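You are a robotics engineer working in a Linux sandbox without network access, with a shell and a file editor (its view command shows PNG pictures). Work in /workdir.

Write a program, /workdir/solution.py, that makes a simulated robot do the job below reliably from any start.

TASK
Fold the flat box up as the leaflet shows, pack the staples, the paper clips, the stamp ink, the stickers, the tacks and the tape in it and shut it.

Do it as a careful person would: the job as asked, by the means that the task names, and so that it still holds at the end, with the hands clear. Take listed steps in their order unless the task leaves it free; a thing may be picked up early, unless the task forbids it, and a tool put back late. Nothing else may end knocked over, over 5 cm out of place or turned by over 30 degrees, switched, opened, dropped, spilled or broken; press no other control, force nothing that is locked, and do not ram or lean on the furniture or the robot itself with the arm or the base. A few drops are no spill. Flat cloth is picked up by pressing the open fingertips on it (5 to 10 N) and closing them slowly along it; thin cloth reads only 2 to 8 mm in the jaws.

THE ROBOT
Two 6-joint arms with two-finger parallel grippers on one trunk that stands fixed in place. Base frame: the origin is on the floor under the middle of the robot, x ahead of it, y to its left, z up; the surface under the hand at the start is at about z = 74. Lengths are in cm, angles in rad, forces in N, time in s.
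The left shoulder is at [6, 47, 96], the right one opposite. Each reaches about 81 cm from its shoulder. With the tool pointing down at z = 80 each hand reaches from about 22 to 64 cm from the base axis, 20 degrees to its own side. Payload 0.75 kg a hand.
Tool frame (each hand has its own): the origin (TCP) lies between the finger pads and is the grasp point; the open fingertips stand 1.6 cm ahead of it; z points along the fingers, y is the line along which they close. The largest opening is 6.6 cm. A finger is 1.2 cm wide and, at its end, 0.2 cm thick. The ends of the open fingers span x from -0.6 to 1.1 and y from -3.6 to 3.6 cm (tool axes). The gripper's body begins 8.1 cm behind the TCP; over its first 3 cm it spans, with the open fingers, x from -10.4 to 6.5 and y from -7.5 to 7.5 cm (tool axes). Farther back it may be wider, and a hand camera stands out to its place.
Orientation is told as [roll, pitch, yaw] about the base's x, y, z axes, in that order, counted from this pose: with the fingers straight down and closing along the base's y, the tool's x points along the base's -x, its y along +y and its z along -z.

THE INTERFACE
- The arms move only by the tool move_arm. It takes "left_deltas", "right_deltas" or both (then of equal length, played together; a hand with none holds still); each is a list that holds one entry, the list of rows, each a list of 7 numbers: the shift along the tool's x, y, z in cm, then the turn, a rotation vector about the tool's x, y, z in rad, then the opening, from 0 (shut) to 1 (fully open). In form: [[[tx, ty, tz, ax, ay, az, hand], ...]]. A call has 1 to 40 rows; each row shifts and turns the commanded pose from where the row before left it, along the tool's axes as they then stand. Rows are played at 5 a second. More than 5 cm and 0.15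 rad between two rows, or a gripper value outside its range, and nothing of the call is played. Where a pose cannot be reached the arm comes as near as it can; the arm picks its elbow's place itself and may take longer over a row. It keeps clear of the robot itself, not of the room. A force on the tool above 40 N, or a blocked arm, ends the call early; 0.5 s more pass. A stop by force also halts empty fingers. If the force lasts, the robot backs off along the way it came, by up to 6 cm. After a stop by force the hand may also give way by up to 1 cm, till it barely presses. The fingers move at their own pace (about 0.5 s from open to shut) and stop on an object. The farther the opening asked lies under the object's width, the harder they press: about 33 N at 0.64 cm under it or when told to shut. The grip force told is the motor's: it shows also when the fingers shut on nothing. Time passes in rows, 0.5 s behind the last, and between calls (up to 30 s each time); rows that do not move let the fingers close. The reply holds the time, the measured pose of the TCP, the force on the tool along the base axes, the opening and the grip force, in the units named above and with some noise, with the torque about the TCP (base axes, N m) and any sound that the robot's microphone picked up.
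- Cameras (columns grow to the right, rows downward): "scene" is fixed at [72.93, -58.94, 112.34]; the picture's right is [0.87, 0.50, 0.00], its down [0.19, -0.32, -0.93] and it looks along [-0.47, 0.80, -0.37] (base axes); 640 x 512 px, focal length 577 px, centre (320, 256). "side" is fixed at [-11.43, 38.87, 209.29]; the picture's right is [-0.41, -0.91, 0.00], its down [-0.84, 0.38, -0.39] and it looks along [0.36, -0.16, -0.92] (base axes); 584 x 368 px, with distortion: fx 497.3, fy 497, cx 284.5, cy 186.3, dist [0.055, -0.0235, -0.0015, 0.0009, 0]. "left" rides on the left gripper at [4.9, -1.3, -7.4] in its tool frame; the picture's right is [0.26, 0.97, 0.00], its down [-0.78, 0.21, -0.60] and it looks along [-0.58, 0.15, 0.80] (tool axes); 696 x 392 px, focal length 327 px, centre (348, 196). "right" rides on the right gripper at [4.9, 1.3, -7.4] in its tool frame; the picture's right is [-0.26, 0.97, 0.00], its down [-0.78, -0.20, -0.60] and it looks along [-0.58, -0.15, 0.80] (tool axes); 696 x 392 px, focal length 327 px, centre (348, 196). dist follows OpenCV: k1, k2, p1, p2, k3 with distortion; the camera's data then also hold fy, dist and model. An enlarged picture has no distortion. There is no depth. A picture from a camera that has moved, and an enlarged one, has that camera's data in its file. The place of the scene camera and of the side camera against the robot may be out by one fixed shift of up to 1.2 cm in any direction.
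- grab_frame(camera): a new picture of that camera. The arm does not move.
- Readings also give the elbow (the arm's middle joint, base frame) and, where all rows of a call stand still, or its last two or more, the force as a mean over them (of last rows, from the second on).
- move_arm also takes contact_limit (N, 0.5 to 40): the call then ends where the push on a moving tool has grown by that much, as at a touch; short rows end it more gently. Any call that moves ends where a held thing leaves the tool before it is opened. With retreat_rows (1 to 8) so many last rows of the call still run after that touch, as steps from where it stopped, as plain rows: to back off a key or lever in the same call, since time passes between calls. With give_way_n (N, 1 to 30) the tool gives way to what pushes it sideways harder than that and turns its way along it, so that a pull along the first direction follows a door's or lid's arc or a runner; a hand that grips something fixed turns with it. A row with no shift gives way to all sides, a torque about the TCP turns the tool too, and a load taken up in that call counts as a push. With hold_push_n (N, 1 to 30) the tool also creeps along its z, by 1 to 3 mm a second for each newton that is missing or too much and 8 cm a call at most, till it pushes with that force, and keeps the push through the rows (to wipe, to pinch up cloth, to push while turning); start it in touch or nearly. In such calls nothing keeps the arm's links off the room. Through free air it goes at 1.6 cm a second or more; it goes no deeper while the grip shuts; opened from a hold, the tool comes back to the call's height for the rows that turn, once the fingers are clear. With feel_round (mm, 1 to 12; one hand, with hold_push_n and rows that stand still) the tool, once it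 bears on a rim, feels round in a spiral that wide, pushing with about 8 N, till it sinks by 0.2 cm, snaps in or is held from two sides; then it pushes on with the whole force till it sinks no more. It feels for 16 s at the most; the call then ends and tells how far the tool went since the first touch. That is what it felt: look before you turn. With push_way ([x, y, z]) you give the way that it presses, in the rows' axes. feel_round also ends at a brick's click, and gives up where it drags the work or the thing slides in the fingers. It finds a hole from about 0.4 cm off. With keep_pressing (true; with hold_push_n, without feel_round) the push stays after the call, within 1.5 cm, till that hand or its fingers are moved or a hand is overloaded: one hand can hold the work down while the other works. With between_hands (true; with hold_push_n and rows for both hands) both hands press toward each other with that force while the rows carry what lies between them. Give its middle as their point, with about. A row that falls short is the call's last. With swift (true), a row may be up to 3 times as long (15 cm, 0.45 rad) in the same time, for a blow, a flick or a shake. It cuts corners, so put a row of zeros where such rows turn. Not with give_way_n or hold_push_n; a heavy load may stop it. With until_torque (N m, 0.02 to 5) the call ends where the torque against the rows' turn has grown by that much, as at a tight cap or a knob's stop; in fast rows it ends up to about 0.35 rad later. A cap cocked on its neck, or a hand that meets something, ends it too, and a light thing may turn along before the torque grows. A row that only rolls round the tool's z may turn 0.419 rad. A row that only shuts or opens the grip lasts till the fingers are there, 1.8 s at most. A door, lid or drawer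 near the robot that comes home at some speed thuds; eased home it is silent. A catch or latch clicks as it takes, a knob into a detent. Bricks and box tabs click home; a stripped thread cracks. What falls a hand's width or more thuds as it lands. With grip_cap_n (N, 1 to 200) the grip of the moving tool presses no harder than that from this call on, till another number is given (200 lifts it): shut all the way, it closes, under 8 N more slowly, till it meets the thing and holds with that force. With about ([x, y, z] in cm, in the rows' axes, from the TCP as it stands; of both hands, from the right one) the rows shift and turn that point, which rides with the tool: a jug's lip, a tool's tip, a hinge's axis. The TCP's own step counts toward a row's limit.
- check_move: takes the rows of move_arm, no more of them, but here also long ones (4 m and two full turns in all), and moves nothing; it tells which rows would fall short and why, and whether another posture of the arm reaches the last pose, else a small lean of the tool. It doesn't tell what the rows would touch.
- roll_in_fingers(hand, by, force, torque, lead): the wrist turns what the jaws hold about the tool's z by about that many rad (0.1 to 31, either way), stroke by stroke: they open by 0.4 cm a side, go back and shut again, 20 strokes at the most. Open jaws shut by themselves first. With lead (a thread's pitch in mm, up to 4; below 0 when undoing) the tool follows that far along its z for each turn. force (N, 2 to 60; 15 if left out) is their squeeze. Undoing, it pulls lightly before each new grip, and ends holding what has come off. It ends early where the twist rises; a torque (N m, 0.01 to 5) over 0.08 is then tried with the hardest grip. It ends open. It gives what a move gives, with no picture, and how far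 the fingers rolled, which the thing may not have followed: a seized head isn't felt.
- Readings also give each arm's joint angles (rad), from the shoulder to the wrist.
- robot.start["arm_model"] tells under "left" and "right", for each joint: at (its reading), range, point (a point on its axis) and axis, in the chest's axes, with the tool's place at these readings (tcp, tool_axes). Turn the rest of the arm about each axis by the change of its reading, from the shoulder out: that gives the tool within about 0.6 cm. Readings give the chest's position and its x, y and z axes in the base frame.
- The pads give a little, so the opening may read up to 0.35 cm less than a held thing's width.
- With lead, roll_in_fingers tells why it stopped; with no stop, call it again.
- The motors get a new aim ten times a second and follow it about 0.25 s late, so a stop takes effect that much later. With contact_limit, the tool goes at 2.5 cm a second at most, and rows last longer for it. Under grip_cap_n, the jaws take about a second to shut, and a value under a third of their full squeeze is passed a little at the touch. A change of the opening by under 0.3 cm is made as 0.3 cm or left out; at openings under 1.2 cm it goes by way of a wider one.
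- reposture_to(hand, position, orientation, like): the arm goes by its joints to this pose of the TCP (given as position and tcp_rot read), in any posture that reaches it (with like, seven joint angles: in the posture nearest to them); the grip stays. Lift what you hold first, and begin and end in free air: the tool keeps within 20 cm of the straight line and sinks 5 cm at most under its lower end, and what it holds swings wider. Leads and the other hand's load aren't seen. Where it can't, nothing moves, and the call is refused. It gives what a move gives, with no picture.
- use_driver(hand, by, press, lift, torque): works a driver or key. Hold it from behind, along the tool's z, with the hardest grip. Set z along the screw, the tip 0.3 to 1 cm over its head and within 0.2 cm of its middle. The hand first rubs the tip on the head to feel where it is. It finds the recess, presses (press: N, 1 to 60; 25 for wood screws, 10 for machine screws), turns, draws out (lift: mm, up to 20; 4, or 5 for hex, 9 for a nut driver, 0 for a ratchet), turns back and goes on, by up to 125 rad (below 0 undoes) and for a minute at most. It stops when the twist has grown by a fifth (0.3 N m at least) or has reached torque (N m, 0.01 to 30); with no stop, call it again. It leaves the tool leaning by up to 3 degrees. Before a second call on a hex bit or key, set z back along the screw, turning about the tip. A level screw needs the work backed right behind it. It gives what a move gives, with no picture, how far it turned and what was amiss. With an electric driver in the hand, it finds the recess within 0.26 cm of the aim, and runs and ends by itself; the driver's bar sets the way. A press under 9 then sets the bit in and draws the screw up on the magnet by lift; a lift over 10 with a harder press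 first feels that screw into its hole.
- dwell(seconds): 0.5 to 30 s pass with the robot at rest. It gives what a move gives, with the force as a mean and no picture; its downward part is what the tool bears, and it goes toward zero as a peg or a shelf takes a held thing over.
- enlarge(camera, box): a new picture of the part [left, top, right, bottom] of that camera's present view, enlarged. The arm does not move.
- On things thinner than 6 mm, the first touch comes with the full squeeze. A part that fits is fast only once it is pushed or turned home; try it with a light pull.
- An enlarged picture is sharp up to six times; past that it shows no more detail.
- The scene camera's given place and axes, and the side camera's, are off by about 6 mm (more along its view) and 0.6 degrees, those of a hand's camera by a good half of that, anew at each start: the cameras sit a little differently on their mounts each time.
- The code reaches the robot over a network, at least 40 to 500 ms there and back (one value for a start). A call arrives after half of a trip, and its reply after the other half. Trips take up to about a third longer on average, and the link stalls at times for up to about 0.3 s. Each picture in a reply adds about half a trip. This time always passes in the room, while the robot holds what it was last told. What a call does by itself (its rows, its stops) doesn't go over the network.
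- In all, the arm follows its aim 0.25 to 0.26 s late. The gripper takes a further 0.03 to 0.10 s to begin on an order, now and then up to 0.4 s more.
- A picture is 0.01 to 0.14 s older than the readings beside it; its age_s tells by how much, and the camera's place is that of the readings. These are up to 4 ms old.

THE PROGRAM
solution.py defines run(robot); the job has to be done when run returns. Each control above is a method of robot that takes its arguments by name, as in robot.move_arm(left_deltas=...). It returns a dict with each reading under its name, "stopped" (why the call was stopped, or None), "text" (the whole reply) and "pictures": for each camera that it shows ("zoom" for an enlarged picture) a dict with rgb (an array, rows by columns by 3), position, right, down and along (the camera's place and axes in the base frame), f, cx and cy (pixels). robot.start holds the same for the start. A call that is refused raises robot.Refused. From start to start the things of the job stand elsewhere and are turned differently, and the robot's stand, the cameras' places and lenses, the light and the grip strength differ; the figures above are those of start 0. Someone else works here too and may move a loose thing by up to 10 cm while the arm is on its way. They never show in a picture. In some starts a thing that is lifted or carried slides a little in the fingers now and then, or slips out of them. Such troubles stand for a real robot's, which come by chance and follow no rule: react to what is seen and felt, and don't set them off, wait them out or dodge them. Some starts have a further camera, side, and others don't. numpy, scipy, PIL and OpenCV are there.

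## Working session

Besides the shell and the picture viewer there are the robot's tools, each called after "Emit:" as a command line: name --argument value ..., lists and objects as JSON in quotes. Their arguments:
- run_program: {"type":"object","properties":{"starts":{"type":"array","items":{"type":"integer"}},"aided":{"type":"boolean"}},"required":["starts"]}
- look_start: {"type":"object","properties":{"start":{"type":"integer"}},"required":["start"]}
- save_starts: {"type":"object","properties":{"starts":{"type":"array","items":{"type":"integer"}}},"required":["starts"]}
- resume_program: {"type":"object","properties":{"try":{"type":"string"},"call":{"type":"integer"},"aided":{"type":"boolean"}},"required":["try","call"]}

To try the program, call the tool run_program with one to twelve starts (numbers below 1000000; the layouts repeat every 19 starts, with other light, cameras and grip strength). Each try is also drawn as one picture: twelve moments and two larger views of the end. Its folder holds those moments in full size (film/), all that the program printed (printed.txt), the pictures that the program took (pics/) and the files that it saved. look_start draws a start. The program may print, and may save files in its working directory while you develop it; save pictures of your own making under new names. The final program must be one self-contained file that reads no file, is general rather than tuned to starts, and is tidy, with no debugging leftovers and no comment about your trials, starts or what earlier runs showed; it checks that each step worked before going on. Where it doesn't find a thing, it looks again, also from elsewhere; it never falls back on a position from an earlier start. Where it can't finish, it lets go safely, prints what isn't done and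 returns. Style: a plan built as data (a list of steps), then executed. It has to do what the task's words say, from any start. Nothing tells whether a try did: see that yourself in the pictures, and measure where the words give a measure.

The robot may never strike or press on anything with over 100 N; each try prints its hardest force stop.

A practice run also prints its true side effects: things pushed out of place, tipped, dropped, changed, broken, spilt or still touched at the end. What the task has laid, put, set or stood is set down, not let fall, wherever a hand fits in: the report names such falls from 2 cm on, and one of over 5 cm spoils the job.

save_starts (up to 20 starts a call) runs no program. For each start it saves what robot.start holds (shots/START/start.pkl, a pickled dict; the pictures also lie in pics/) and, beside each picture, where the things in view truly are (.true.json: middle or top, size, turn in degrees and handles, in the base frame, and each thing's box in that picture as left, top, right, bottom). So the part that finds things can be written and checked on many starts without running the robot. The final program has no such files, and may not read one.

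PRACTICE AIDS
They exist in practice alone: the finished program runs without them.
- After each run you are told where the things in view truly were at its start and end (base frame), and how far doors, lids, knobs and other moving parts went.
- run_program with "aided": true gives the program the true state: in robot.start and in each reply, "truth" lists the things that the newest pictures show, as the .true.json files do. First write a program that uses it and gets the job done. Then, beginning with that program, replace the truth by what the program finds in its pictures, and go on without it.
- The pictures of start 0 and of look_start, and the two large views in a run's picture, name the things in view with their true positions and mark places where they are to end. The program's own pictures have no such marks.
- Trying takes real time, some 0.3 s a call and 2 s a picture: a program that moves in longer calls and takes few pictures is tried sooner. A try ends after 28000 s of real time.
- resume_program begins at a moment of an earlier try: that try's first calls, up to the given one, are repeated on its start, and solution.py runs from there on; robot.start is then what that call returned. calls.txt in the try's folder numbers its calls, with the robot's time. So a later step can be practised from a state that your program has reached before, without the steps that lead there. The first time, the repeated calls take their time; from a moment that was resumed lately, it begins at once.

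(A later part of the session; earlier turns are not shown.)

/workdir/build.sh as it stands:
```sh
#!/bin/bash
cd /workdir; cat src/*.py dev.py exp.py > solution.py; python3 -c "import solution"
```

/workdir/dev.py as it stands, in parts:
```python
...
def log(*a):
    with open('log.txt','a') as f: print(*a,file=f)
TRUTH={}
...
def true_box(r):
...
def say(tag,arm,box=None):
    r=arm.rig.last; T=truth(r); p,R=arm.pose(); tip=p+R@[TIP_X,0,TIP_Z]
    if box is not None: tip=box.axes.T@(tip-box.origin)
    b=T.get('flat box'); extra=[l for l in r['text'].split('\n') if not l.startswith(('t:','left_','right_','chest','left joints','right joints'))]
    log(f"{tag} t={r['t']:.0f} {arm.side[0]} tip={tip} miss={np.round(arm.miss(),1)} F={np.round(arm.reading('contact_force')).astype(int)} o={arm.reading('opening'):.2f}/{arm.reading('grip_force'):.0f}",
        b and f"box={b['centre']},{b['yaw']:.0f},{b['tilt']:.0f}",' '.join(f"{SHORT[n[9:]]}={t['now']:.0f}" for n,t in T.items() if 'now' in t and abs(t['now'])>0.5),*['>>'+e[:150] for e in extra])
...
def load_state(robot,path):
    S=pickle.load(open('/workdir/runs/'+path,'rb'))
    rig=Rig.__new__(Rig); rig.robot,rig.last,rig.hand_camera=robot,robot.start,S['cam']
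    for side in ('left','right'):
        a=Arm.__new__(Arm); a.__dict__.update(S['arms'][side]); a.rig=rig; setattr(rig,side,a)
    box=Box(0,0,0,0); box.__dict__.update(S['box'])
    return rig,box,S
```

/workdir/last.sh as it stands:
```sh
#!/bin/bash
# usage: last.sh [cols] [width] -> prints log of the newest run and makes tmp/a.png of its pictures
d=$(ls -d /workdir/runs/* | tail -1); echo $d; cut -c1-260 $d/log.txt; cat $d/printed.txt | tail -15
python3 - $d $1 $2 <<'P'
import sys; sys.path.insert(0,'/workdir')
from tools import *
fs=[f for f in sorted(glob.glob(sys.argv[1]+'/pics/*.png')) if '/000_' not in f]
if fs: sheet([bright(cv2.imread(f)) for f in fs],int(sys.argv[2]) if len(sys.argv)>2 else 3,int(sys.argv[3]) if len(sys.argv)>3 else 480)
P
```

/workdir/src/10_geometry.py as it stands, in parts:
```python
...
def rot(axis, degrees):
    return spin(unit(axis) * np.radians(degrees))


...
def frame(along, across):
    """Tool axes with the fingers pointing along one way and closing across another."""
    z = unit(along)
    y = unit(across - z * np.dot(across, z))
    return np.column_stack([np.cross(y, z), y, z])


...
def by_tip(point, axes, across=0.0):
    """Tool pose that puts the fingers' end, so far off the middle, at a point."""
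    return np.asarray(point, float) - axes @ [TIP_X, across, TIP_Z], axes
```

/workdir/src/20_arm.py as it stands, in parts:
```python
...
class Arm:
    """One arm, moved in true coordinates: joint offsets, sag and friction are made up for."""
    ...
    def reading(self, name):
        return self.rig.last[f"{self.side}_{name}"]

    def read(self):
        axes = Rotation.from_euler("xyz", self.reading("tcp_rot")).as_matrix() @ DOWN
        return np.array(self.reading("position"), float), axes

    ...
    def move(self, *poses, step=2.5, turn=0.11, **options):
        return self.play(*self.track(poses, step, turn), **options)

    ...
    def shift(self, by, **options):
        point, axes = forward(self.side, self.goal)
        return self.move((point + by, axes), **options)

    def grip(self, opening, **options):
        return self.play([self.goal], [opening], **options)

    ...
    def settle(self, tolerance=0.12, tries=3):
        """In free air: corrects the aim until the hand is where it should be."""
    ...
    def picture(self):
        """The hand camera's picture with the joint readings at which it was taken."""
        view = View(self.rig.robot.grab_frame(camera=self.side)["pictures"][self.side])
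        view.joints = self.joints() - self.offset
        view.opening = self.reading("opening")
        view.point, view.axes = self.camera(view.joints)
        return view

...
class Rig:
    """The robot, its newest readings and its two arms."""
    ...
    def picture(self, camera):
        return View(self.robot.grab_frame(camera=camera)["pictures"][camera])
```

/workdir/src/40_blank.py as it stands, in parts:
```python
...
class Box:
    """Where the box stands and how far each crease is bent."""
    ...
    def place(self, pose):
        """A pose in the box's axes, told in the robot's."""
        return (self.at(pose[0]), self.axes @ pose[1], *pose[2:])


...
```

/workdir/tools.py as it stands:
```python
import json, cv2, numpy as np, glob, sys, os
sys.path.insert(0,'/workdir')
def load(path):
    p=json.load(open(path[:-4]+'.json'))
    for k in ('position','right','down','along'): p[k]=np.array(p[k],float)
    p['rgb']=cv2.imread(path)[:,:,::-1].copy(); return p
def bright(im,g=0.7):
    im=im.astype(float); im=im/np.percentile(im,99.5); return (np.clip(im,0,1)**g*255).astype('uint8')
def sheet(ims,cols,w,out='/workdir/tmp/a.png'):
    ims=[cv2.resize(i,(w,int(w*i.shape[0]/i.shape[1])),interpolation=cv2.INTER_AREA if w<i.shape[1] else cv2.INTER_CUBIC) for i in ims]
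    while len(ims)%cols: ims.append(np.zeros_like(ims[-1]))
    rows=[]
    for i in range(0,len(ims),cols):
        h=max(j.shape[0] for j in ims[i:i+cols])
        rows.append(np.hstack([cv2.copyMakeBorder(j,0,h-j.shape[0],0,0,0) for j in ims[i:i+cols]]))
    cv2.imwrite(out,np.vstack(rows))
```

```bash
cd /workdir && ./last.sh 2 600
```

```text
/workdir/runs/013_start11
above t=48 l tip=[-12.95  -0.14   0.72] miss=[-0.1 -0.1 -0. ] F=[-1  1  0] o=5.96/0 box=[42.7, 23.6, 74.1],-3,0 
low t=52 l tip=[-12.83  -0.09   0.29] miss=[ 0.1 -0.1 -0. ] F=[0 1 2] o=5.96/0 box=[42.7, 23.6, 74.1],-3,0 
in t=53 l tip=[-12.42  -0.02   0.25] miss=[-0.1 -0.  -0. ] F=[-1  2  1] o=5.96/0 box=[42.7, 23.6, 74.1],-3,0 
press t=54 l tip=[-12.32  -0.02   0.16] miss=[-0.  -0.   0.4] F=[-7  6 18] o=5.96/0 box=[42.8, 23.6, 74.1],-3,0 
close t=61 l tip=[-12.05  -0.3    0.17] miss=[ 0.2 -0.3  0.4] F=[-4  2 16] o=5.77/4 box=[43.1, 23.4, 74.1],-3,0 
tilt 2 t=62 l tip=[-12.11  -0.25   0.31] miss=[ 0.2 -0.3  0.4] F=[-3  3 11] o=5.77/5 box=[43.1, 23.4, 74.1],-3,0 LS=4
tilt 6 t=63 l tip=[-12.02  -0.28   0.55] miss=[ 0.2 -0.3  0.5] F=[-4  4 13] o=5.77/4 box=[43.1, 23.4, 74.1],-3,0 LS=8
tilt 12 t=66 l tip=[-11.76  -0.28   0.74] miss=[ 0.4 -0.3  0.3] F=[1 0 3] o=4.18/0 box=[42.7, 23.3, 74.1],-3,0 
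tilt 20 t=67 l tip=[-12.16  -0.11   0.93] miss=[-0.  -0.1  0.1] F=[-2  0  0] o=1.52/0 box=[42.4, 23.3, 74.2],-4,0 
tilt 30 t=69 l tip=[-11.93  -0.04   1.41] miss=[-0.  -0.   0.2] F=[-2  2  1] o=0.04/0 box=[42.4, 23.3, 74.2],-4,0 
tilt 40 t=71 l tip=[-11.69   0.04   1.77] miss=[-0.1  0.   0.1] F=[-2  0  0] o=0.04/0 box=[42.4, 23.3, 74.2],-4,0 
tilt 50 t=72 l tip=[-11.26  -0.07   2.05] miss=[ 0.  -0.1  0. ] F=[-2  1  1] o=0.04/0 box=[42.4, 23.3, 74.2],-4,0 
open t=74 l tip=[-11.44  -0.28   2.95] miss=[-0.2 -0.3  0.9] F=[-5  2 12] o=6.40/0 box=[42.5, 23.3, 74.1],-4,0 
up t=76 l tip=[-11.34  -0.03  10.1 ] miss=[-0.1 -0.   0.1] F=[ 1  0 -2] o=6.59/0 box=[42.5, 23.3, 74.2],-4,0 
later t=83 l tip=[-11.17   0.16  11.07] miss=[-0.1 -0.1  0.1] F=[ 0  0 -2] o=6.59/0 box=[42.5, 23.3, 74.2],-4,0 
```

View /workdir/tmp/a.png

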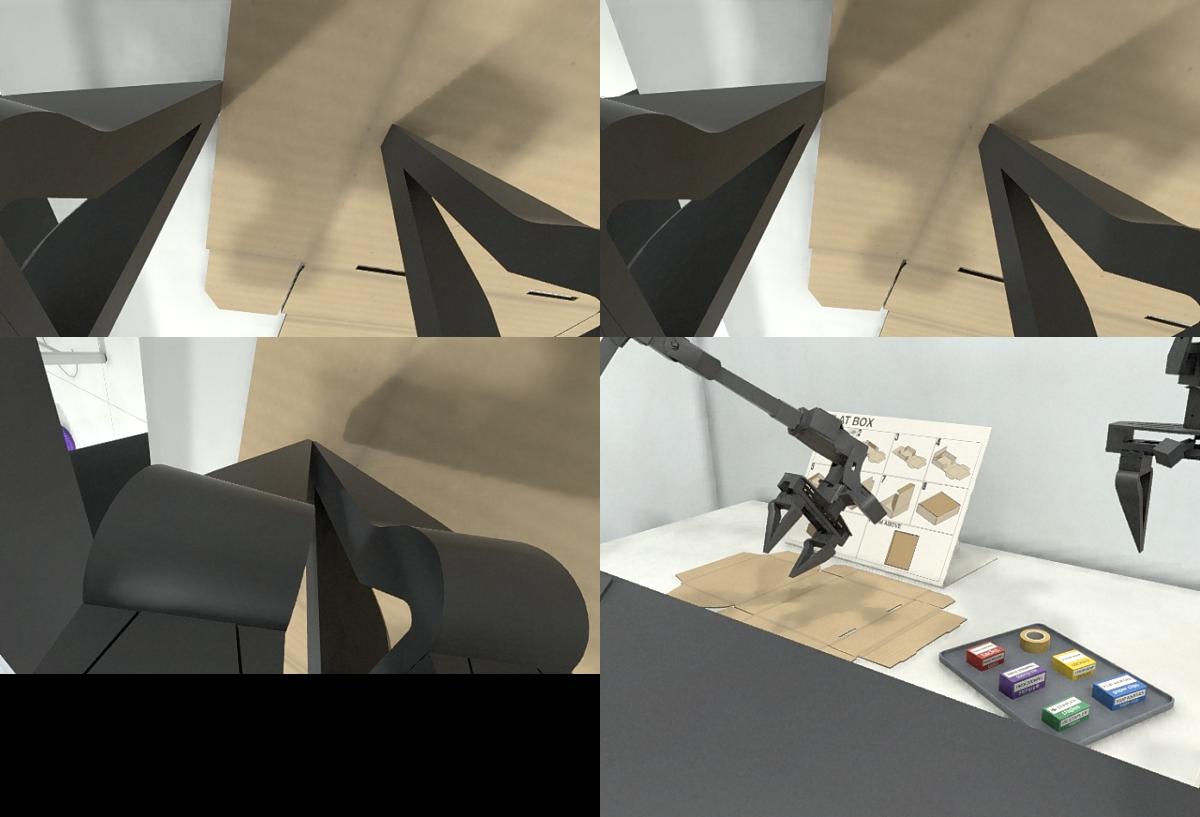

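```bash
cd /workdir && cat > exp.py <<'E'
def run(robot):
    rig,box,S=load_state(robot,'010_start11/state.pkl'); L=rig.left; box.origin[2]+=0.1
    tb0=true_box(robot.start); d0=box.origin-tb0.origin; y0=box.yaw-tb0.yaw
    def sync():
        tb=true_box(rig.last); box.origin=tb.origin+d0; box.yaw=tb.yaw+y0
    A=lambda a: rot(Y,a)@frame(-Z,X)
    G=lambda P,a,y: box.place(by_tip(P,A(a),y))
    for cap,depth in ((9,-0.3),(14,-0.5)):
        o=6.2; t0=-1.5
        L.move(G((-9.7,0,3),t0,o/2)+(o,),grip_cap_n=200); L.move(G((-9.7,0,0.8),t0,o/2),step=1); L.settle(); say('above',L,box)
        L.move(G((-9.7,0,0.4),t0,o/2),G((-9.1,0,0.35),t0,o/2),G((-9.1,0,depth),t0,o/2),step=0.3); say('press',L,box)
        L.grip(0,grip_cap_n=cap); say('close',L,box)
        o2=L.reading('opening'); P=(-9.1-(o-o2)/2,0,depth)
        for a in (10,20,35,50):
            L.move(G(P,a,o2/2),turn=0.07); say(f'tilt {a}',L,box)
            if L.reading('opening')<4.5: break
        L.move(G((P[0],0,0.4),a,o2/2)); L.grip(6.6,grip_cap_n=200); say('open',L,box)
        L.shift([0,0,8]); say('up',L,box); sync()
        if TRUTH['flat box left side']['now']>5: break
    robot.dwell(seconds=5); L.shift([0,0,1]); say('later',L,box); rig.picture('scene')
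E
./build.sh
```

```text
(no output)
```

Emit:
resume_program --try "010_start11" --call 25 --aided true

```text
start 11: the program ran to its end; ended at 89 s after 24 calls; force stops 0; side effects: none; picture: runs/014_start11/film.png
truly, at the start (base frame, cm): flat box middle [42.7, 23.6, 74.1], turned -3.0 degrees; staples middle [33.3, -20.1, 75.3], turned -22.0 degrees; flat box inside top [42.7, 23.8, 74.3], turned -3.0 degrees; paper clips middle [41.3, -23.9, 75.4], turned -29.0 degrees; stamp ink middle [36.6, -13.1, 75.7], turned -23.0 degrees; stickers middle [44.6, -16.8, 75.3], turned -27.0 degrees; tacks middle [39.9, -6.0, 75.4], turned -20.0 degrees; tape middle [47.9, -9.7, 75.3], turned -28.0 degrees; grey goods tray middle [40.6, -14.9, 74.6], turned -25.0 degrees; flat box left front ear middle [29.3, 13.0, 74.1], turned to -0.0 degrees (shut 90.0, open 0.0); flat box inner wall middle [41.8, 6.4, 74.1], turned to -0.0 degrees (shut 90.0, open 0.0); flat box wall top middle [41.9, 9.3, 74.1], turned to -0.0 degrees (shut 90.0, open 0.0); flat box front wall middle [42.1, 12.3, 74.1], turned to -0.0 degrees (shut 90.0, open 0.0); flat box left side middle [29.9, 24.3, 74.1], turned to 0.0 degrees (shut 90.0, open 0.0); flat box right front ear middle [54.9, 11.7, 74.1], turned to -0.0 degrees (shut 90.0, open 0.0); flat box left back ear middle [30.5, 35.5, 74.1], turned to 0.0 degrees (shut 90.0, open 0.0)
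truly, at the end (base frame, cm): flat box middle [45.0, 22.9, 74.1], turned -3.0 degrees; staples middle [33.3, -20.1, 75.3], turned -22.0 degrees; flat box inside top [45.0, 23.0, 74.3], turned -3.0 degrees; paper clips middle [41.3, -23.9, 75.4], turned -29.0 degrees; stamp ink middle [36.6, -13.1, 75.7], turned -23.0 degrees; stickers middle [44.6, -16.8, 75.3], turned -27.0 degrees; tacks middle [39.9, -6.0, 75.4], turned -20.0 degrees; tape middle [47.9, -9.7, 75.3], turned -28.0 degrees; flat box left side middle [32.2, 23.5, 74.3], turned to 2.5 degrees (shut 90.0, open 0.0); flat box left back ear middle [32.8, 34.8, 74.3], turned to 0.6 degrees (shut 90.0, open 0.0); flat box left front ear middle [31.6, 12.3, 74.3], turned to 0.4 degrees (shut 90.0, open 0.0); flat box back wall middle [45.6, 34.2, 74.1], turned to 0.0 degrees (shut 90.0, open 0.0); flat box front wall middle [44.4, 11.6, 74.2], turned to 0.0 degrees (shut 90.0, open 0.0); flat box wall top middle [44.2, 8.6, 74.2], turned to 0.0 degrees (shut 90.0, open 0.0); flat box inner wall middle [44.1, 5.7, 74.2], turned to -0.0 degrees (shut 90.0, open 0.0); flat box left lid wing middle [34.4, 45.9, 74.2], turned to 0.0 degrees (shut 90.0, open 0.0)
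truly, parts that move: flat box left front ear turns from 90 (shut) to 0 (open) degrees: -0 at the start, -0 to 0.4 on the way, 0.4 at the end; flat box inner wall turns from 90 (shut) to 0 (open) degrees: -0 at the start, -0 to -0 on the way, -0 at the end; flat box wall top turns from 90 (shut) to 0 (open) degrees: -0 at the start, -0 to -0 on the way, 0 at the end; flat box front wall turns from 90 (shut) to 0 (open) degrees: -0 at the start, -0 to -0 on the way, 0 at the end; flat box left side turns from 90 (shut) to 0 (open) degrees: 0 at the start, -0.1 to 13.6 on the way, 2.5 at the end; flat box right front ear turns from 90 (shut) to 0 (open) degrees: -0 at the start, -0 to -0 on the way, 0 at the end; flat box left back ear turns from 90 (shut) to 0 (open) degrees: 0 at the start, 0 to 0.6 on the way, 0.6 at the end; flat box back wall turns from 90 (shut) to 0 (open) degrees: 0 at the start, 0 to 0.1 on the way, 0 at the end
```

```bash
cd /workdir && ./last.sh 2 600
```

```text
/workdir/runs/014_start11
above t=48 l tip=[-12.77   0.2    0.65] miss=[ 0.   0.2 -0.1] F=[-1  1  0] o=6.14/0 box=[42.7, 23.6, 74.1],-3,0 
press t=50 l tip=[-12.05  -0.08   0.31] miss=[ 0.1 -0.1  0.7] F=[-4  5 19] o=6.22/2 box=[42.7, 23.6, 74.1],-3,0 
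close t=56 l tip=[-12.21  -0.63   0.21] miss=[-0.1 -0.6  0.6] F=[-8  1 16] o=0.00/5 box=[45.5, 23.0, 74.1],-2,0 LBE=1
tilt 10 t=58 l tip=[-12.15  -0.68   0.27] miss=[-0.  -0.7  0.6] F=[-4  0 11] o=0.00/4 box=[45.5, 23.0, 74.1],-2,0 LBE=1
open t=60 l tip=[-11.69  -0.22   0.85] miss=[ 0.5 -0.2  0.5] F=[ 1 -2 -1] o=6.59/0 box=[45.5, 23.1, 74.1],-2,0 LBE=1
up t=62 l tip=[-12.12   0.07   8.59] miss=[0.1 0.1 0.2] F=[ 0  1 -1] o=6.59/0 box=[45.5, 23.1, 74.1],-2,0 LBE=1
above t=65 l tip=[-12.81  -0.07   0.7 ] miss=[-0.  -0.1 -0. ] F=[1 0 1] o=6.29/0 box=[45.5, 23.1, 74.1],-2,0 LBE=1
press t=68 l tip=[-12.03  -0.22   0.1 ] miss=[ 0.1 -0.2  0.7] F=[-8  6 19] o=6.29/0 box=[45.7, 23.0, 74.1],-2,0 LBE=1
close t=74 l tip=[-11.88  -0.34   0.14] miss=[ 0.3 -0.3  0.7] F=[-8  5 22] o=6.25/12 box=[45.8, 22.9, 74.1],-2,0 LBE=1
tilt 10 t=76 l tip=[-11.78  -0.3    0.79] miss=[ 0.3 -0.3  0.8] F=[-7  5 19] o=6.18/13 box=[45.8, 22.9, 74.1],-2,0 LS=14 LBE=1
tilt 20 t=77 l tip=[-11.14  -0.25   0.98] miss=[ 0.8 -0.3  0.4] F=[ 2 -1  7] o=4.00/0 box=[45.4, 22.9, 74.1],-2,0 LS=2 LBE=1
open t=80 l tip=[-11.44  -0.02   1.64] miss=[ 0.6 -0.   0.2] F=[ 2 -1 -2] o=6.59/0 box=[45.0, 22.9, 74.1],-3,0 LS=2 LBE=1
up t=82 l tip=[-11.91   0.19   9.45] miss=[ 0.1  0.2 -0. ] F=[ 0  0 -2] o=6.59/0 box=[45.0, 22.9, 74.1],-3,0 LS=2 LBE=1
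later t=88 l tip=[-11.44   0.34  10.5 ] miss=[0.1 0.2 0. ] F=[-1  0 -1] o=6.59/0 box=[45.0, 22.9, 74.1],-3,0 LS=2 LBE=1
```

```bash
cd /workdir && cat > exp.py <<'E'
def run(robot):
    rig,box,S=load_state(robot,'010_start11/state.pkl'); L=rig.left; box.origin[2]+=0.1
    tb0=true_box(robot.start); d0=box.origin-tb0.origin; y0=box.yaw-tb0.yaw
    def sync():
        tb=true_box(rig.last); box.origin=tb.origin+d0; box.yaw=tb.yaw+y0
    A=lambda a: rot(Y,a)@frame(-Z,X)
    G=lambda P,a,y: box.place(by_tip(P,A(a),y))
    for cap,depth in ((9,-0.3),(14,-0.4),(9,-0.3)):
        o=6.1; t0=-2; th=TRUTH['flat box left side']['now']
        L.move(G((-9.9,0,5),t0,o/2)+(o,),grip_cap_n=200); L.move(G((-9.9,0,0.8),t0,o/2),step=1); L.settle(); say('above',L,box)
        L.move(G((-9.9,0,0.25),t0,o/2),G((-9.1,0,0.25),t0,o/2),G((-9.1,0,depth),t0,o/2),step=0.3); say('press',L,box)
        L.grip(0,grip_cap_n=cap); say('close',L,box)
        o2=L.reading('opening'); P=(-9.1-(o-o2)/2,0,depth)
        if o2>3:
            L.move(*[G(P,a,o2/2) for a in (5,13,21,29,37,45)],turn=0.145); say(f'tilt',L,box); a=45
        else: a=t0
        L.move(G((P[0],0,0.5),a,o2/2)); L.grip(6.6,grip_cap_n=200); say('open',L,box)
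        L.shift([0,0,8]); say('up',L,box); sync()
        if TRUTH['flat box left side']['now']>25: break
    robot.dwell(seconds=5); L.shift([0,0,1]); say('later',L,box); rig.picture('scene')
E
./build.sh
```

```text
(no output)
```

Emit:
resume_program --try "010_start11" --call 25 --aided true

```text
start 11: the program ran to its end; ended at 108 s after 31 calls; force stops 0; side effects: none; picture: runs/015_start11/film.png
truly, at the start (base frame, cm): flat box middle [42.7, 23.6, 74.1], turned -3.0 degrees; staples middle [33.3, -20.1, 75.3], turned -22.0 degrees; flat box inside top [42.7, 23.8, 74.3], turned -3.0 degrees; paper clips middle [41.3, -23.9, 75.4], turned -29.0 degrees; stamp ink middle [36.6, -13.1, 75.7], turned -23.0 degrees; stickers middle [44.6, -16.8, 75.3], turned -27.0 degrees; tacks middle [39.9, -6.0, 75.4], turned -20.0 degrees; tape middle [47.9, -9.7, 75.3], turned -28.0 degrees; grey goods tray middle [40.6, -14.9, 74.6], turned -25.0 degrees; flat box left front ear middle [29.3, 13.0, 74.1], turned to -0.0 degrees (shut 90.0, open 0.0); flat box inner wall middle [41.8, 6.4, 74.1], turned to -0.0 degrees (shut 90.0, open 0.0); flat box wall top middle [41.9, 9.3, 74.1], turned to -0.0 degrees (shut 90.0, open 0.0); flat box front wall middle [42.1, 12.3, 74.1], turned to -0.0 degrees (shut 90.0, open 0.0); flat box left side middle [29.9, 24.3, 74.1], turned to 0.0 degrees (shut 90.0, open 0.0); flat box right front ear middle [54.9, 11.7, 74.1], turned to -0.0 degrees (shut 90.0, open 0.0); flat box left back ear middle [30.5, 35.5, 74.1], turned to 0.0 degrees (shut 90.0, open 0.0)
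truly, at the end (base frame, cm): flat box middle [44.5, 23.3, 74.1], turned -2.0 degrees; staples middle [33.3, -20.1, 75.3], turned -22.0 degrees; flat box inside top [44.5, 23.4, 74.3], turned -2.0 degrees; paper clips middle [41.3, -23.9, 75.4], turned -29.0 degrees; stamp ink middle [36.6, -13.1, 75.7], turned -23.0 degrees; stickers middle [44.6, -16.8, 75.3], turned -27.0 degrees; tacks middle [39.9, -6.0, 75.4], turned -20.0 degrees; tape middle [47.9, -9.7, 75.3], turned -28.0 degrees; flat box left side middle [32.1, 23.7, 75.6], turned to 32.1 degrees (shut 90.0, open 0.0); flat box left front ear middle [31.7, 12.5, 75.6], turned to 0.0 degrees (shut 90.0, open 0.0); flat box left back ear middle [32.5, 35.0, 75.6], turned to 0.0 degrees (shut 90.0, open 0.0); flat box front wall middle [44.1, 11.9, 74.2], turned to 0.0 degrees (shut 90.0, open 0.0); flat box back wall middle [44.9, 34.6, 74.2], turned to 0.0 degrees (shut 90.0, open 0.0); flat box wall top middle [44.0, 8.9, 74.2], turned to -0.0 degrees (shut 90.0, open 0.0); flat box inner wall middle [43.9, 6.0, 74.2], turned to -0.0 degrees (shut 90.0, open 0.0); flat box left lid wing middle [33.6, 46.1, 74.2], turned to 0.0 degrees (shut 90.0, open 0.0)
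truly, parts that move: flat box left front ear turns from 90 (shut) to 0 (open) degrees: -0 at the start, -0 to -0 on the way, 0 at the end; flat box inner wall turns from 90 (shut) to 0 (open) degrees: -0 at the start, -0 to -0 on the way, -0 at the end; flat box wall top turns from 90 (shut) to 0 (open) degrees: -0 at the start, -0 to -0 on the way, -0 at the end; flat box front wall turns from 90 (shut) to 0 (open) degrees: -0 at the start, -0 to 0.1 on the way, 0 at the end; flat box left side turns from 90 (shut) to 0 (open) degrees: 0 at the start, 0 to 66.8 on the way, 32.1 at the end; flat box right front ear turns from 90 (shut) to 0 (open) degrees: -0 at the start, -0 to -0 on the way, 0 at the end; flat box left back ear turns from 90 (shut) to 0 (open) degrees: 0 at the start, 0 to 0.1 on the way, 0 at the end; flat box back wall turns from 90 (shut) to 0 (open) degrees: 0 at the start, 0 to 0.1 on the way, 0 at the end
```

```bash
cd /workdir && ./last.sh 2 600
```

```text
/workdir/runs/015_start11
above t=48 l tip=[-13.01  -0.12   0.6 ] miss=[-0.1 -0.1 -0.1] F=[-1  1  1] o=6.07/0 box=[42.7, 23.6, 74.1],-3,0 
press t=50 l tip=[-12.02  -0.24   0.12] miss=[ 0.1 -0.2  0.5] F=[-7  5 18] o=6.07/0 box=[43.0, 23.5, 74.1],-3,0 
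close t=56 l tip=[-11.95  -0.22   0.14] miss=[ 0.2 -0.2  0.5] F=[-5  4 17] o=6.03/9 box=[43.1, 23.5, 74.1],-3,0 
tilt t=58 l tip=[-10.93  -0.16   1.99] miss=[ 0.3 -0.2  0.2] F=[-1  1  4] o=4.51/0 box=[42.9, 23.5, 74.1],-3,0 LS=6
open t=61 l tip=[-11.26   0.     2.74] miss=[0.  0.  0.1] F=[ 2 -1  0] o=6.59/0 box=[43.0, 23.5, 74.1],-3,0 LS=6
up t=62 l tip=[-11.15  -0.02  10.53] miss=[ 0.1 -0.  -0.1] F=[ 0  0 -1] o=6.59/0 box=[43.0, 23.5, 74.1],-3,0 LS=6
above t=68 l tip=[-12.89  -0.08   0.73] miss=[ 0.1 -0.1  0. ] F=[-1  2  2] o=5.99/0 box=[43.0, 23.5, 74.1],-3,0 LS=6
press t=70 l tip=[-11.98  -0.32   0.15] miss=[ 0.2 -0.3  0.7] F=[-7  7 21] o=5.99/0 box=[43.3, 23.4, 74.1],-3,0 LS=6
close t=76 l tip=[-11.85  -0.34   0.17] miss=[ 0.3 -0.4  0.7] F=[-8  4 17] o=5.96/12 box=[43.5, 23.4, 74.1],-2,0 LS=6
tilt t=78 l tip=[-11.25  -0.42   2.21] miss=[ 0.  -0.4  0.5] F=[-3  2  8] o=4.85/10 box=[43.7, 23.3, 74.1],-2,0 LS=52
open t=80 l tip=[-11.23  -0.28   2.86] miss=[ 0.  -0.3  0.3] F=[ 3 -2 -1] o=6.59/0 box=[43.9, 23.3, 74.1],-2,0 LS=22
up t=82 l tip=[-11.19  -0.22  10.86] miss=[ 0.1 -0.2  0.3] F=[ 0  0 -2] o=6.59/0 box=[43.9, 23.3, 74.1],-2,0 LS=22
above t=86 l tip=[-12.97  -0.05   0.68] miss=[-0.  -0.1 -0. ] F=[0 0 1] o=6.22/0 box=[43.9, 23.3, 74.1],-2,0 LS=22
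press t=88 l tip=[-11.85  -0.28   0.18] miss=[ 0.3 -0.3  0.6] F=[-7  4 15] o=6.14/0 box=[44.2, 23.2, 74.1],-2,0 LS=22
close t=94 l tip=[-11.67  -0.3    0.13] miss=[ 0.5 -0.3  0.5] F=[-5  3 14] o=5.66/9 box=[44.2, 23.2, 74.1],-2,0 LS=22
tilt t=96 l tip=[-11.04  -0.32   2.14] miss=[ 0.3 -0.3  0.5] F=[-2  1  7] o=4.48/4 box=[44.5, 23.2, 74.1],-2,0 LS=67
open t=98 l tip=[-11.25  -0.21   2.82] miss=[ 0.1 -0.2  0.3] F=[ 2  0 -1] o=6.59/0 box=[44.5, 23.3, 74.1],-2,0 LS=32
up t=100 l tip=[-11.16  -0.17  10.52] miss=[ 0.2 -0.2  0. ] F=[ 0 -1 -1] o=6.59/0 box=[44.5, 23.3, 74.1],-2,0 LS=32
later t=107 l tip=[-11.83  -0.1   11.56] miss=[ 0.1 -0.1  0.1] F=[ 0 -1 -2] o=6.59/0 box=[44.5, 23.3, 74.1],-2,0 LS=32
```

```bash
cd /workdir && sed -n '1,3p;24,30p' runs/015_start11/calls.txt | cut -c1-200; tail -3 runs/015_start11/calls.txt | cut -c1-200; ls runs/015_start11; python3 - <<'P'
import json,glob,numpy as np
for s in range(19):
    T={}
    for f in glob.glob(f'shots/{s}/pics/*.true.json'):
        for t in json.load(open(f)): T[t['name']]=t
    b=T.get('flat box'); tr=T.get('grey goods tray'); lf=T.get('flat box leaflet')
    print(s,b and (b['centre'][:2],b['yaw']),tr and (tr['centre'][:2],tr['yaw']),lf and (lf['centre'][:2],lf['yaw'],lf['size']),[k for k in T if not k.startswith('flat box') and k not in('staples','paper clips','stamp ink','stickers','tacks','tape','grey goods tray')])
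P
```

```text
1 1.6 s reposture_to
2 3.1 s reposture_to
3 4.9 s move_arm
24 39.7 s move_arm
25 41.1 s move_arm
26 43.1 s move_arm
27 44.9 s move_arm
28 46.0 s move_arm
29 47.0 s move_arm
30 48.0 s move_arm
54 105.8 s dwell
55 106.9 s move_arm
56 107.3 s grab_frame
calls.txt
film
film.png
log.txt
pics
printed.txt
solution.pyTraceback (most recent call last):
  File "<stdin>", line 5, in <module>
TypeError: string indices must be integers, not 'str'
```

```bash
cd /workdir && python3 - <<'P'
import json,glob,numpy as np
for s in range(19):
    T={}
    for f in glob.glob(f'shots/{s}/pics/*.true.json'):
        J=json.load(open(f))
        if s==0 and 'scene' in f: print(J.keys(), {k:v for k,v in J.items() if k!='things'})
        for t in J['things']: T[t['name']]=t
    b=T.get('flat box'); tr=T.get('grey goods tray'); lf=T.get('flat box leaflet')
    print(s,b and (b['centre'][:2],b['yaw']),tr and (tr['centre'][:2],tr['yaw']),lf and (lf['centre'][:2],lf.get('yaw'),lf.get('size')),[k for k in T if not k.startswith('flat box') and k not in('staples','paper clips','stamp ink','stickers','tacks','tape','grey goods tray')])
P
ls tmp
```

```text
dict_keys(['time_s', 'things']) {'time_s': 0.0}
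0 ([36.0, 30.8], -7.0) ([41.7, -11.5], -115.0) None []
1 ([38.9, 33.9], -13.0) ([42.9, -6.8], 164.0) None []
2 ([42.9, 16.9], -11.0) ([44.5, -23.7], 60.0) None []
3 ([31.6, 20.8], -1.0) ([41.9, -18.6], -124.0) None []
4 ([30.3, 21.5], 12.0) ([38.4, -13.7], 154.0) None []
5 ([37.8, 17.2], 6.0) ([42.0, -19.0], 170.0) None []
6 ([36.3, 31.0], 19.0) ([46.8, -6.3], 178.0) None []
7 ([26.5, 5.1], 13.0) None None []
8 ([33.1, 28.9], -6.0) ([39.0, -6.6], 82.0) None []
9 ([31.2, 30.9], 18.0) ([41.7, -5.0], -50.0) None []
10 ([38.7, 32.9], 6.0) ([45.3, -10.1], 135.0) None []
11 ([42.7, 23.6], -3.0) ([40.6, -14.9], -25.0) None []
12 ([40.3, 22.2], -16.0) ([43.5, -15.1], -100.0) None []
13 ([52.1, 31.9], 21.0) None None []
14 ([28.2, 28.9], -18.0) None ([58.7, 34.9], -95.0, [42.0, 19.3, 26.5]) []
15 ([31.6, 28.4], -8.0) None None []
16 ([37.1, 32.8], -4.0) ([37.7, -7.9], 59.0) ([65.3, 31.0], -90.0, [42.0, 19.3, 26.5]) []
17 ([27.4, 29.0], -6.0) ([39.6, -6.5], 94.0) ([59.5, 31.0], -93.0, [42.0, 19.3, 26.5]) []
18 ([47.1, 18.3], -6.0) ([61.0, -19.3], 122.0) None []
a.png
b.png
cal11.pkl
calfit.py
sheet.py
sheet_left.png
sheet_right.png
sheet_scene.png
sheet_side.png
```

```bash
cd /workdir && cat >> dev.py <<'E'
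import copy, glob as _glob
class Dev:
    """Counts calls and keeps the program's state after each, for resuming."""
    def __init__(s,robot,n=0): s.__dict__.update(r=robot,n=n,keep={},states={},rig=None)
    def __getattr__(s,k):
        f=getattr(s.r,k)
        if k in ('start','Refused'): return f
        def g(**a):
            s.snap(); s.n+=1; s.fresh=True
            return f(**a)
        return g
    def snap(s): pass
    def mark(s):
        rig=s.rig
        s.states[s.n]=pickle.dumps(dict(arms={a.side:{k:v for k,v in a.__dict__.items() if k!='rig'} for a in (rig.left,rig.right)},cam=rig.hand_camera,
            keep={k:(v.__dict__ if isinstance(v,Box) else v) for k,v in s.keep.items()},truth=TRUTH))
        pickle.dump(s.states,open('states.pkl','wb'))
def resume(robot,tr,n):
    S=pickle.loads(pickle.load(open(_glob.glob(f'/workdir/runs/{tr}*/states.pkl')[0],'rb'))[n])
    D=Dev(robot,n); rig=Rig.__new__(Rig); rig.robot,rig.last,rig.hand_camera=D,robot.start,S['cam']; D.rig=rig
    for side in ('left','right'):
        a=Arm.__new__(Arm); a.__dict__.update(S['arms'][side]); a.rig=rig; setattr(rig,side,a)
    box=Box(0,0,0,0); box.__dict__.update(S['keep']['box']); D.keep=dict(S['keep'],box=box); TRUTH.update(S['truth'])
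    return rig,box
def sync(rig):
    K=rig.robot.keep; tb=true_box(rig.last); box=K['box']
    box.origin=K['T'][0]+K['T'][1]@(tb.origin-K['T'][2]); box.yaw=tb.yaw+K['T'][3]; box.bend=tb.bend
def tie(rig,box):
    tb=true_box(rig.last); rig.robot.keep.update(box=box,T=(box.origin.copy(),rot(Z,box.yaw-tb.yaw),tb.origin.copy(),box.yaw-tb.yaw))
E
python3 - <<'E'
s=open('/workdir/dev.py').read()
s=s.replace("""    log(f"{tag} t={r['t']:.0f} {arm.side[0]} tip""","""    D=arm.rig.robot; n=''
    if isinstance(D,Dev): D.mark(); n=f'#{D.n} '
    log(f"{n}{tag} t={r['t']:.0f} {arm.side[0]} tip""")
s=s.replace("""b and f"box={b['centre']},{b['yaw']:.0f},{b['tilt']:.0f}\"""","""b and f"box={b['centre'][0]},{b['centre'][1]},{b['yaw']:.0f},{b['tilt']:.0f}\"""")
open('/workdir/dev.py','w').write(s)
E
cat > exp.py <<'E'
def run(robot):
    rig,box,S=load_state(robot,'010_start11/state.pkl'); L=rig.left; box.origin[2]+=0.1
    rig.robot=Dev(robot,25); rig.robot.rig=rig; tie(rig,box); robot=rig.robot; say('start',L,box)
    A=lambda a: rot(Y,a)@frame(-Z,X)
    G=lambda P,a,y: box.place(by_tip(P,A(a),y))
    for cap,depth,top,hold in ((12,-0.4,20,0),(12,-0.4,40,20),(12,-0.4,45,0)):
        o=6.1; t0=-2; th=TRUTH['flat box left side']['now']
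        L.move(G((-9.9,0,7),t0,o/2)+(o,),grip_cap_n=200); L.move(G((-9.9,0,0.8),t0,o/2),step=1.5); L.settle()
        L.move(G((-9.9,0,0.25),t0,o/2),G((-9.2,0,0.25),t0,o/2),G((-9.2,0,depth),t0,o/2),step=0.3); say('press',L,box)
        L.grip(0,grip_cap_n=cap); say('close',L,box)
        o2=L.reading('opening'); P=(-9.2-(o-o2)/2,0,depth)
        L.move(*[G(P,a,o2/2-(0.5*a/45 if th>15 else 0)) for a in np.linspace(t0,top,int(top/8)+2)[1:]],turn=0.145); say(f'tilt',L,box); a=top
        if hold: robot.dwell(seconds=hold); rig.last=robot.dwell(seconds=0.5); L.shift([0,0,0.01]); say('held',L,box)
        if top==45: break
        L.move(G((P[0],0,0.5),a,o2/2)); L.grip(6.6,grip_cap_n=200); say('open',L,box)
        L.shift([0,0,8]); say('up',L,box); sync(rig)
    L.picture()
    for y in (1.6,1.0,0.5,0.15):
        L.move(G((-9.6,0,-0.1),45,y),step=0.3,grip_cap_n=15); say(f'closing {y}',L,box)
    L.picture(); rig.picture('scene')
E
./build.sh
```

```text
(no output)
```

Emit:
resume_program --try "010_start11" --call 25 --aided true

```text
start 11: the program ran to its end; ended at 128 s after 37 calls; force stops 1, the hardest at 40 N; side effects: flat box left side is still touched; picture: runs/016_start11/film.png
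truly, at the start (base frame, cm): flat box middle [42.7, 23.6, 74.1], turned -3.0 degrees; staples middle [33.3, -20.1, 75.3], turned -22.0 degrees; flat box inside top [42.7, 23.8, 74.3], turned -3.0 degrees; paper clips middle [41.3, -23.9, 75.4], turned -29.0 degrees; stamp ink middle [36.6, -13.1, 75.7], turned -23.0 degrees; stickers middle [44.6, -16.8, 75.3], turned -27.0 degrees; tacks middle [39.9, -6.0, 75.4], turned -20.0 degrees; tape middle [47.9, -9.7, 75.3], turned -28.0 degrees; grey goods tray middle [40.6, -14.9, 74.6], turned -25.0 degrees; flat box left front ear middle [29.3, 13.0, 74.1], turned to -0.0 degrees (shut 90.0, open 0.0); flat box inner wall middle [41.8, 6.4, 74.1], turned to -0.0 degrees (shut 90.0, open 0.0); flat box wall top middle [41.9, 9.3, 74.1], turned to -0.0 degrees (shut 90.0, open 0.0); flat box front wall middle [42.1, 12.3, 74.1], turned to -0.0 degrees (shut 90.0, open 0.0); flat box left side middle [29.9, 24.3, 74.1], turned to 0.0 degrees (shut 90.0, open 0.0); flat box right front ear middle [54.9, 11.7, 74.1], turned to -0.0 degrees (shut 90.0, open 0.0); flat box left back ear middle [30.5, 35.5, 74.1], turned to 0.0 degrees (shut 90.0, open 0.0)
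truly, at the end (base frame, cm): flat box middle [45.2, 22.9, 74.1], turned -1.0 degrees; staples middle [33.3, -20.1, 75.3], turned -22.0 degrees; flat box inside top [45.2, 23.1, 74.3], turned -1.0 degrees; paper clips middle [41.3, -23.9, 75.4], turned -29.0 degrees; stamp ink middle [36.6, -13.1, 75.7], turned -23.0 degrees; stickers middle [44.6, -16.8, 75.3], turned -27.0 degrees; tacks middle [39.9, -6.0, 75.4], turned -20.0 degrees; tape middle [47.9, -9.7, 75.3], turned -28.0 degrees; flat box left side middle [34.8, 23.1, 76.8], turned to 83.7 degrees (shut 90.0, open 0.0); flat box left front ear middle [34.5, 11.9, 76.8], turned to 0.0 degrees (shut 90.0, open 0.0); flat box left back ear middle [35.0, 34.4, 76.8], turned to 0.1 degrees (shut 90.0, open 0.0); flat box front wall middle [44.9, 11.6, 74.2], turned to 0.1 degrees (shut 90.0, open 0.0); flat box back wall middle [45.5, 34.2, 74.2], turned to 0.1 degrees (shut 90.0, open 0.0); flat box wall top middle [44.8, 8.6, 74.2], turned to -0.0 degrees (shut 90.0, open 0.0); flat box inner wall middle [44.8, 5.6, 74.2], turned to -0.0 degrees (shut 90.0, open 0.0); flat box right side middle [58.0, 22.6, 74.2], turned to 0.3 degrees (shut 90.0, open 0.0)
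truly, parts that move: flat box left front ear turns from 90 (shut) to 0 (open) degrees: -0 at the start, -0 to -0 on the way, 0 at the end; flat box inner wall turns from 90 (shut) to 0 (open) degrees: -0 at the start, -0 to -0 on the way, -0 at the end; flat box wall top turns from 90 (shut) to 0 (open) degrees: -0 at the start, -0 to -0 on the way, -0 at the end; flat box front wall turns from 90 (shut) to 0 (open) degrees: -0 at the start, -0 to 0.1 on the way, 0.1 at the end; flat box left side turns from 90 (shut) to 0 (open) degrees: 0 at the start, 0 to 83.7 on the way, 83.7 at the end; flat box right front ear turns from 90 (shut) to 0 (open) degrees: -0 at the start, -0 to -0 on the way, 0 at the end; flat box left back ear turns from 90 (shut) to 0 (open) degrees: 0 at the start, 0 to 0.1 on the way, 0.1 at the end; flat box back wall turns from 90 (shut) to 0 (open) degrees: 0 at the start, 0 to 0.2 on the way, 0.1 at the end
```

```bash
cd /workdir && ./last.sh 3 500
```

```text
/workdir/runs/016_start11
#25 start t=41 l tip=[ 0.13 -0.11  5.89] miss=[ 0.1 -0.1 -0. ] F=[ 1  0 -1] o=0.00/26 box=42.7,23.6,-3,0 
#30 press t=49 l tip=[-12.41  -0.27   0.11] miss=[-0.2 -0.3  0.6] F=[-9  6 25] o=5.96/0 box=43.3,23.4,-2,0 
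#31 close t=55 l tip=[-12.04  -0.28   0.09] miss=[ 0.2 -0.3  0.6] F=[-7  5 24] o=5.29/10 box=43.4,23.4,-2,0 
#32 tilt t=57 l tip=[-11.88  -0.34   1.16] miss=[ 0.2 -0.3  0.7] F=[-3  2 16] o=5.07/8 box=43.4,23.4,-2,0 LS=22
#34 open t=59 l tip=[-11.89  -0.18   1.44] miss=[ 0.2 -0.2  0. ] F=[ 2 -1 -2] o=6.59/0 box=43.6,23.4,-2,0 LS=6
#35 up t=61 l tip=[-12.18   0.06   9.3 ] miss=[-0.1  0.1 -0.1] F=[ 0  0 -1] o=6.59/0 box=43.6,23.4,-2,0 LS=6
#39 press t=68 l tip=[-12.08  -0.19   0.16] miss=[ 0.2 -0.2  0.7] F=[-6  5 16] o=6.18/0 box=43.8,23.4,-2,0 LS=6
#40 close t=74 l tip=[-11.84  -0.42   0.17] miss=[ 0.4 -0.4  0.7] F=[-4  3 12] o=6.14/10 box=44.0,23.3,-2,0 LS=5
#41 tilt t=76 l tip=[-11.3   -0.38   1.94] miss=[ 0.2 -0.4  0.4] F=[-2  0  4] o=4.66/0 box=44.2,23.3,-2,0 LS=19
#44 held t=99 l tip=[-11.2   -0.18   1.46] miss=[ 0.3 -0.2 -0.1] F=[ 1 -1  1] o=0.00/15 box=44.2,23.3,-2,0 LS=19
#46 open t=101 l tip=[-11.36  -0.07   2.6 ] miss=[ 0.2 -0.1  0.1] F=[ 3 -1 -2] o=6.59/0 box=44.2,23.3,-2,0 LS=19
#47 up t=103 l tip=[-11.42  -0.01  10.66] miss=[ 0.1 -0.   0.2] F=[ 0  0 -2] o=6.59/0 box=44.2,23.3,-2,0 LS=19
#53 press t=113 l tip=[-12.14  -0.15   0.1 ] miss=[ 0.1 -0.2  0.6] F=[-8  5 18] o=6.10/0 box=44.5,23.1,-2,0 LS=19
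#54 close t=119 l tip=[-11.74  -0.21   0.12] miss=[ 0.5 -0.2  0.6] F=[-4  3 14] o=5.48/10 box=44.6,23.1,-1,0 LS=19
#55 tilt t=121 l tip=[-11.08  -0.26   2.09] miss=[ 0.  -0.3  0.9] F=[-6  3 16] o=4.40/10 box=44.7,23.1,-1,0 LS=69
#57 closing 1.6 t=123 l tip=[-11.05  -0.24   2.4 ] miss=[-0.3 -0.2  1.3] F=[-9  6 24] o=3.92/12 box=44.7,23.1,-1,0 LS=72
#58 closing 1.0 t=124 l tip=[-11.02  -0.25   2.37] miss=[-0.7 -0.2  1.7] F=[-13   7  29] o=3.89/16 box=44.7,23.1,-1,0 LS=73
#59 closing 0.5 t=126 l tip=[-10.51  -0.44   2.39] miss=[-0.6 -0.4  2.1] F=[-14   7  33] o=3.92/18 box=45.2,22.9,-1,0 LS=73
#60 closing 0.15 t=127 l tip=[-10.48  -0.44   2.63] miss=[0. 0. 0.] F=[0 1 9] o=3.40/7 box=45.2,22.9,-1,0 LS=76 >>stops so far: 1, the hardest at 40 N >>stopped in row 2 (left hand): the force on the tool passed its limit at 40 N (the readings are from after t
```

```bash
cd /workdir && cat > exp.py <<'E'
def run(robot):
    rig,box=resume(robot,'016',55); L=rig.left; robot=rig.robot
    A=lambda a: rot(Y,a)@frame(-Z,X)
    G=lambda P,a,y=0: box.place(by_tip(P,A(a),y))
    F=lambda th,r: np.array([-10.15-r*np.cos(np.radians(th)),0,0.15+r*np.sin(np.radians(th))])
    L.shift([0,0,1.0]); L.grip(6.6,grip_cap_n=200); L.shift([0,0,7]); say('up',L,box); sync(rig)
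    th=box.bend['left side']; e=F(th,5.35); deep=e[2]-0.9
    o=5.6
    L.move(G((e[0]-0.5,0,7),0,-o/2)+(o,),G((e[0]-0.5,0,e[2]-deep),0,-o/2)); say('down',L,box)
    for t in (45,60,75,88):
        e=F(t,5.35); o=max(deep/np.tan(np.radians(t))+0.1,0)
        L.move(G((e[0],0,e[2]-deep),0,-o/2)+(o,),step=0.5); say(f'fork {t}',L,box)
    L.picture()
    L.grip(1.5); L.move(G(F(90,1.5),0),step=1); say('deeper',L,box); L.grip(0); say('pinch',L,box)
    for t in (105,120,135,145):
        L.move(G(F(t,1.5),t-90),turn=0.1); say(f'fold {t}',L,box)
    rig.picture('scene')
    L.move(*[G(F(t,1.5),t-90) for t in (130,115,100,90)]); say('back',L,box); L.grip(3); say('open',L,box); L.shift([0,0,8]); say('up',L,box); sync(rig)
    rig.picture('scene')
E
./build.sh
```

```text
(no output)
```

Emit:
resume_program --try "016_start11" --call 55 --aided true

```text
start 11: the program ran to its end; ended at 149 s after 21 calls; force stops 0; side effects: none; picture: runs/017_start11/film.png
truly, at the start (base frame, cm): flat box middle [42.7, 23.6, 74.1], turned -3.0 degrees; staples middle [33.3, -20.1, 75.3], turned -22.0 degrees; flat box inside top [42.7, 23.8, 74.3], turned -3.0 degrees; paper clips middle [41.3, -23.9, 75.4], turned -29.0 degrees; stamp ink middle [36.6, -13.1, 75.7], turned -23.0 degrees; stickers middle [44.6, -16.8, 75.3], turned -27.0 degrees; tacks middle [39.9, -6.0, 75.4], turned -20.0 degrees; tape middle [47.9, -9.7, 75.3], turned -28.0 degrees; grey goods tray middle [40.6, -14.9, 74.6], turned -25.0 degrees; flat box left front ear middle [29.3, 13.0, 74.1], turned to -0.0 degrees (shut 90.0, open 0.0); flat box inner wall middle [41.8, 6.4, 74.1], turned to -0.0 degrees (shut 90.0, open 0.0); flat box wall top middle [41.9, 9.3,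 74.1], turned to -0.0 degrees (shut 90.0, open 0.0); flat box front wall middle [42.1, 12.3, 74.1], turned to -0.0 degrees (shut 90.0, open 0.0); flat box left side middle [29.9, 24.3, 74.1], turned to 0.0 degrees (shut 90.0, open 0.0); flat box right front ear middle [54.9, 11.7, 74.1], turned to -0.0 degrees (shut 90.0, open 0.0); flat box left back ear middle [30.5, 35.5, 74.1], turned to 0.0 degrees (shut 90.0, open 0.0)
truly, at the end (base frame, cm): flat box middle [45.2, 22.5, 74.1], turned -2.0 degrees; staples middle [33.3, -20.1, 75.3], turned -22.0 degrees; flat box inside top [45.2, 22.6, 74.3], turned -2.0 degrees; paper clips middle [41.3, -23.9, 75.4], turned -29.0 degrees; stamp ink middle [36.6, -13.1, 75.7], turned -23.0 degrees; stickers middle [44.6, -16.8, 75.3], turned -27.0 degrees; tacks middle [39.9, -6.0, 75.4], turned -20.0 degrees; tape middle [47.9, -9.7, 75.3], turned -28.0 degrees; flat box left side middle [34.3, 22.8, 76.7], turned to 74.6 degrees (shut 90.0, open 0.0); flat box left back ear middle [34.6, 34.0, 76.7], turned to -1.0 degrees (shut 90.0, open 0.0); flat box left front ear middle [33.9, 11.5, 76.7], turned to -1.0 degrees (shut 90.0, open 0.0); flat box back wall middle [45.5, 33.8, 74.2], turned to 0.0 degrees (shut 90.0, open 0.0); flat box front wall middle [44.8, 11.1, 74.2], turned to 0.0 degrees (shut 90.0, open 0.0); flat box wall top middle [44.7, 8.1, 74.2], turned to 0.0 degrees (shut 90.0, open 0.0); flat box inner wall middle [44.6, 5.2, 74.2], turned to 0.0 degrees (shut 90.0, open 0.0); flat box left lid wing middle [34.1, 45.3, 74.2], turned to 0.0 degrees (shut 90.0, open 0.0)
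truly, parts that move: flat box left front ear turns from 90 (shut) to 0 (open) degrees: -0 at the start, -4.4 to -0 on the way, -1 at the end; flat box inner wall turns from 90 (shut) to 0 (open) degrees: -0 at the start, -0 to -0 on the way, 0 at the end; flat box wall top turns from 90 (shut) to 0 (open) degrees: -0 at the start, -0 to -0 on the way, 0 at the end; flat box front wall turns from 90 (shut) to 0 (open) degrees: -0 at the start, -0 to 0.2 on the way, 0 at the end; flat box left side turns from 90 (shut) to 0 (open) degrees: 0 at the start, 0 to 138.9 on the way, 74.6 at the end; flat box right front ear turns from 90 (shut) to 0 (open) degrees: -0 at the start, -0 to -0 on the way, 0 at the end; flat box left back ear turns from 90 (shut) to 0 (open) degrees: 0 at the start, -4.4 to 0.1 on the way, -1 at the end; flat box back wall turns from 90 (shut) to 0 (open) degrees: 0 at the start, 0 to 0.2 on the way, 0 at the end
```

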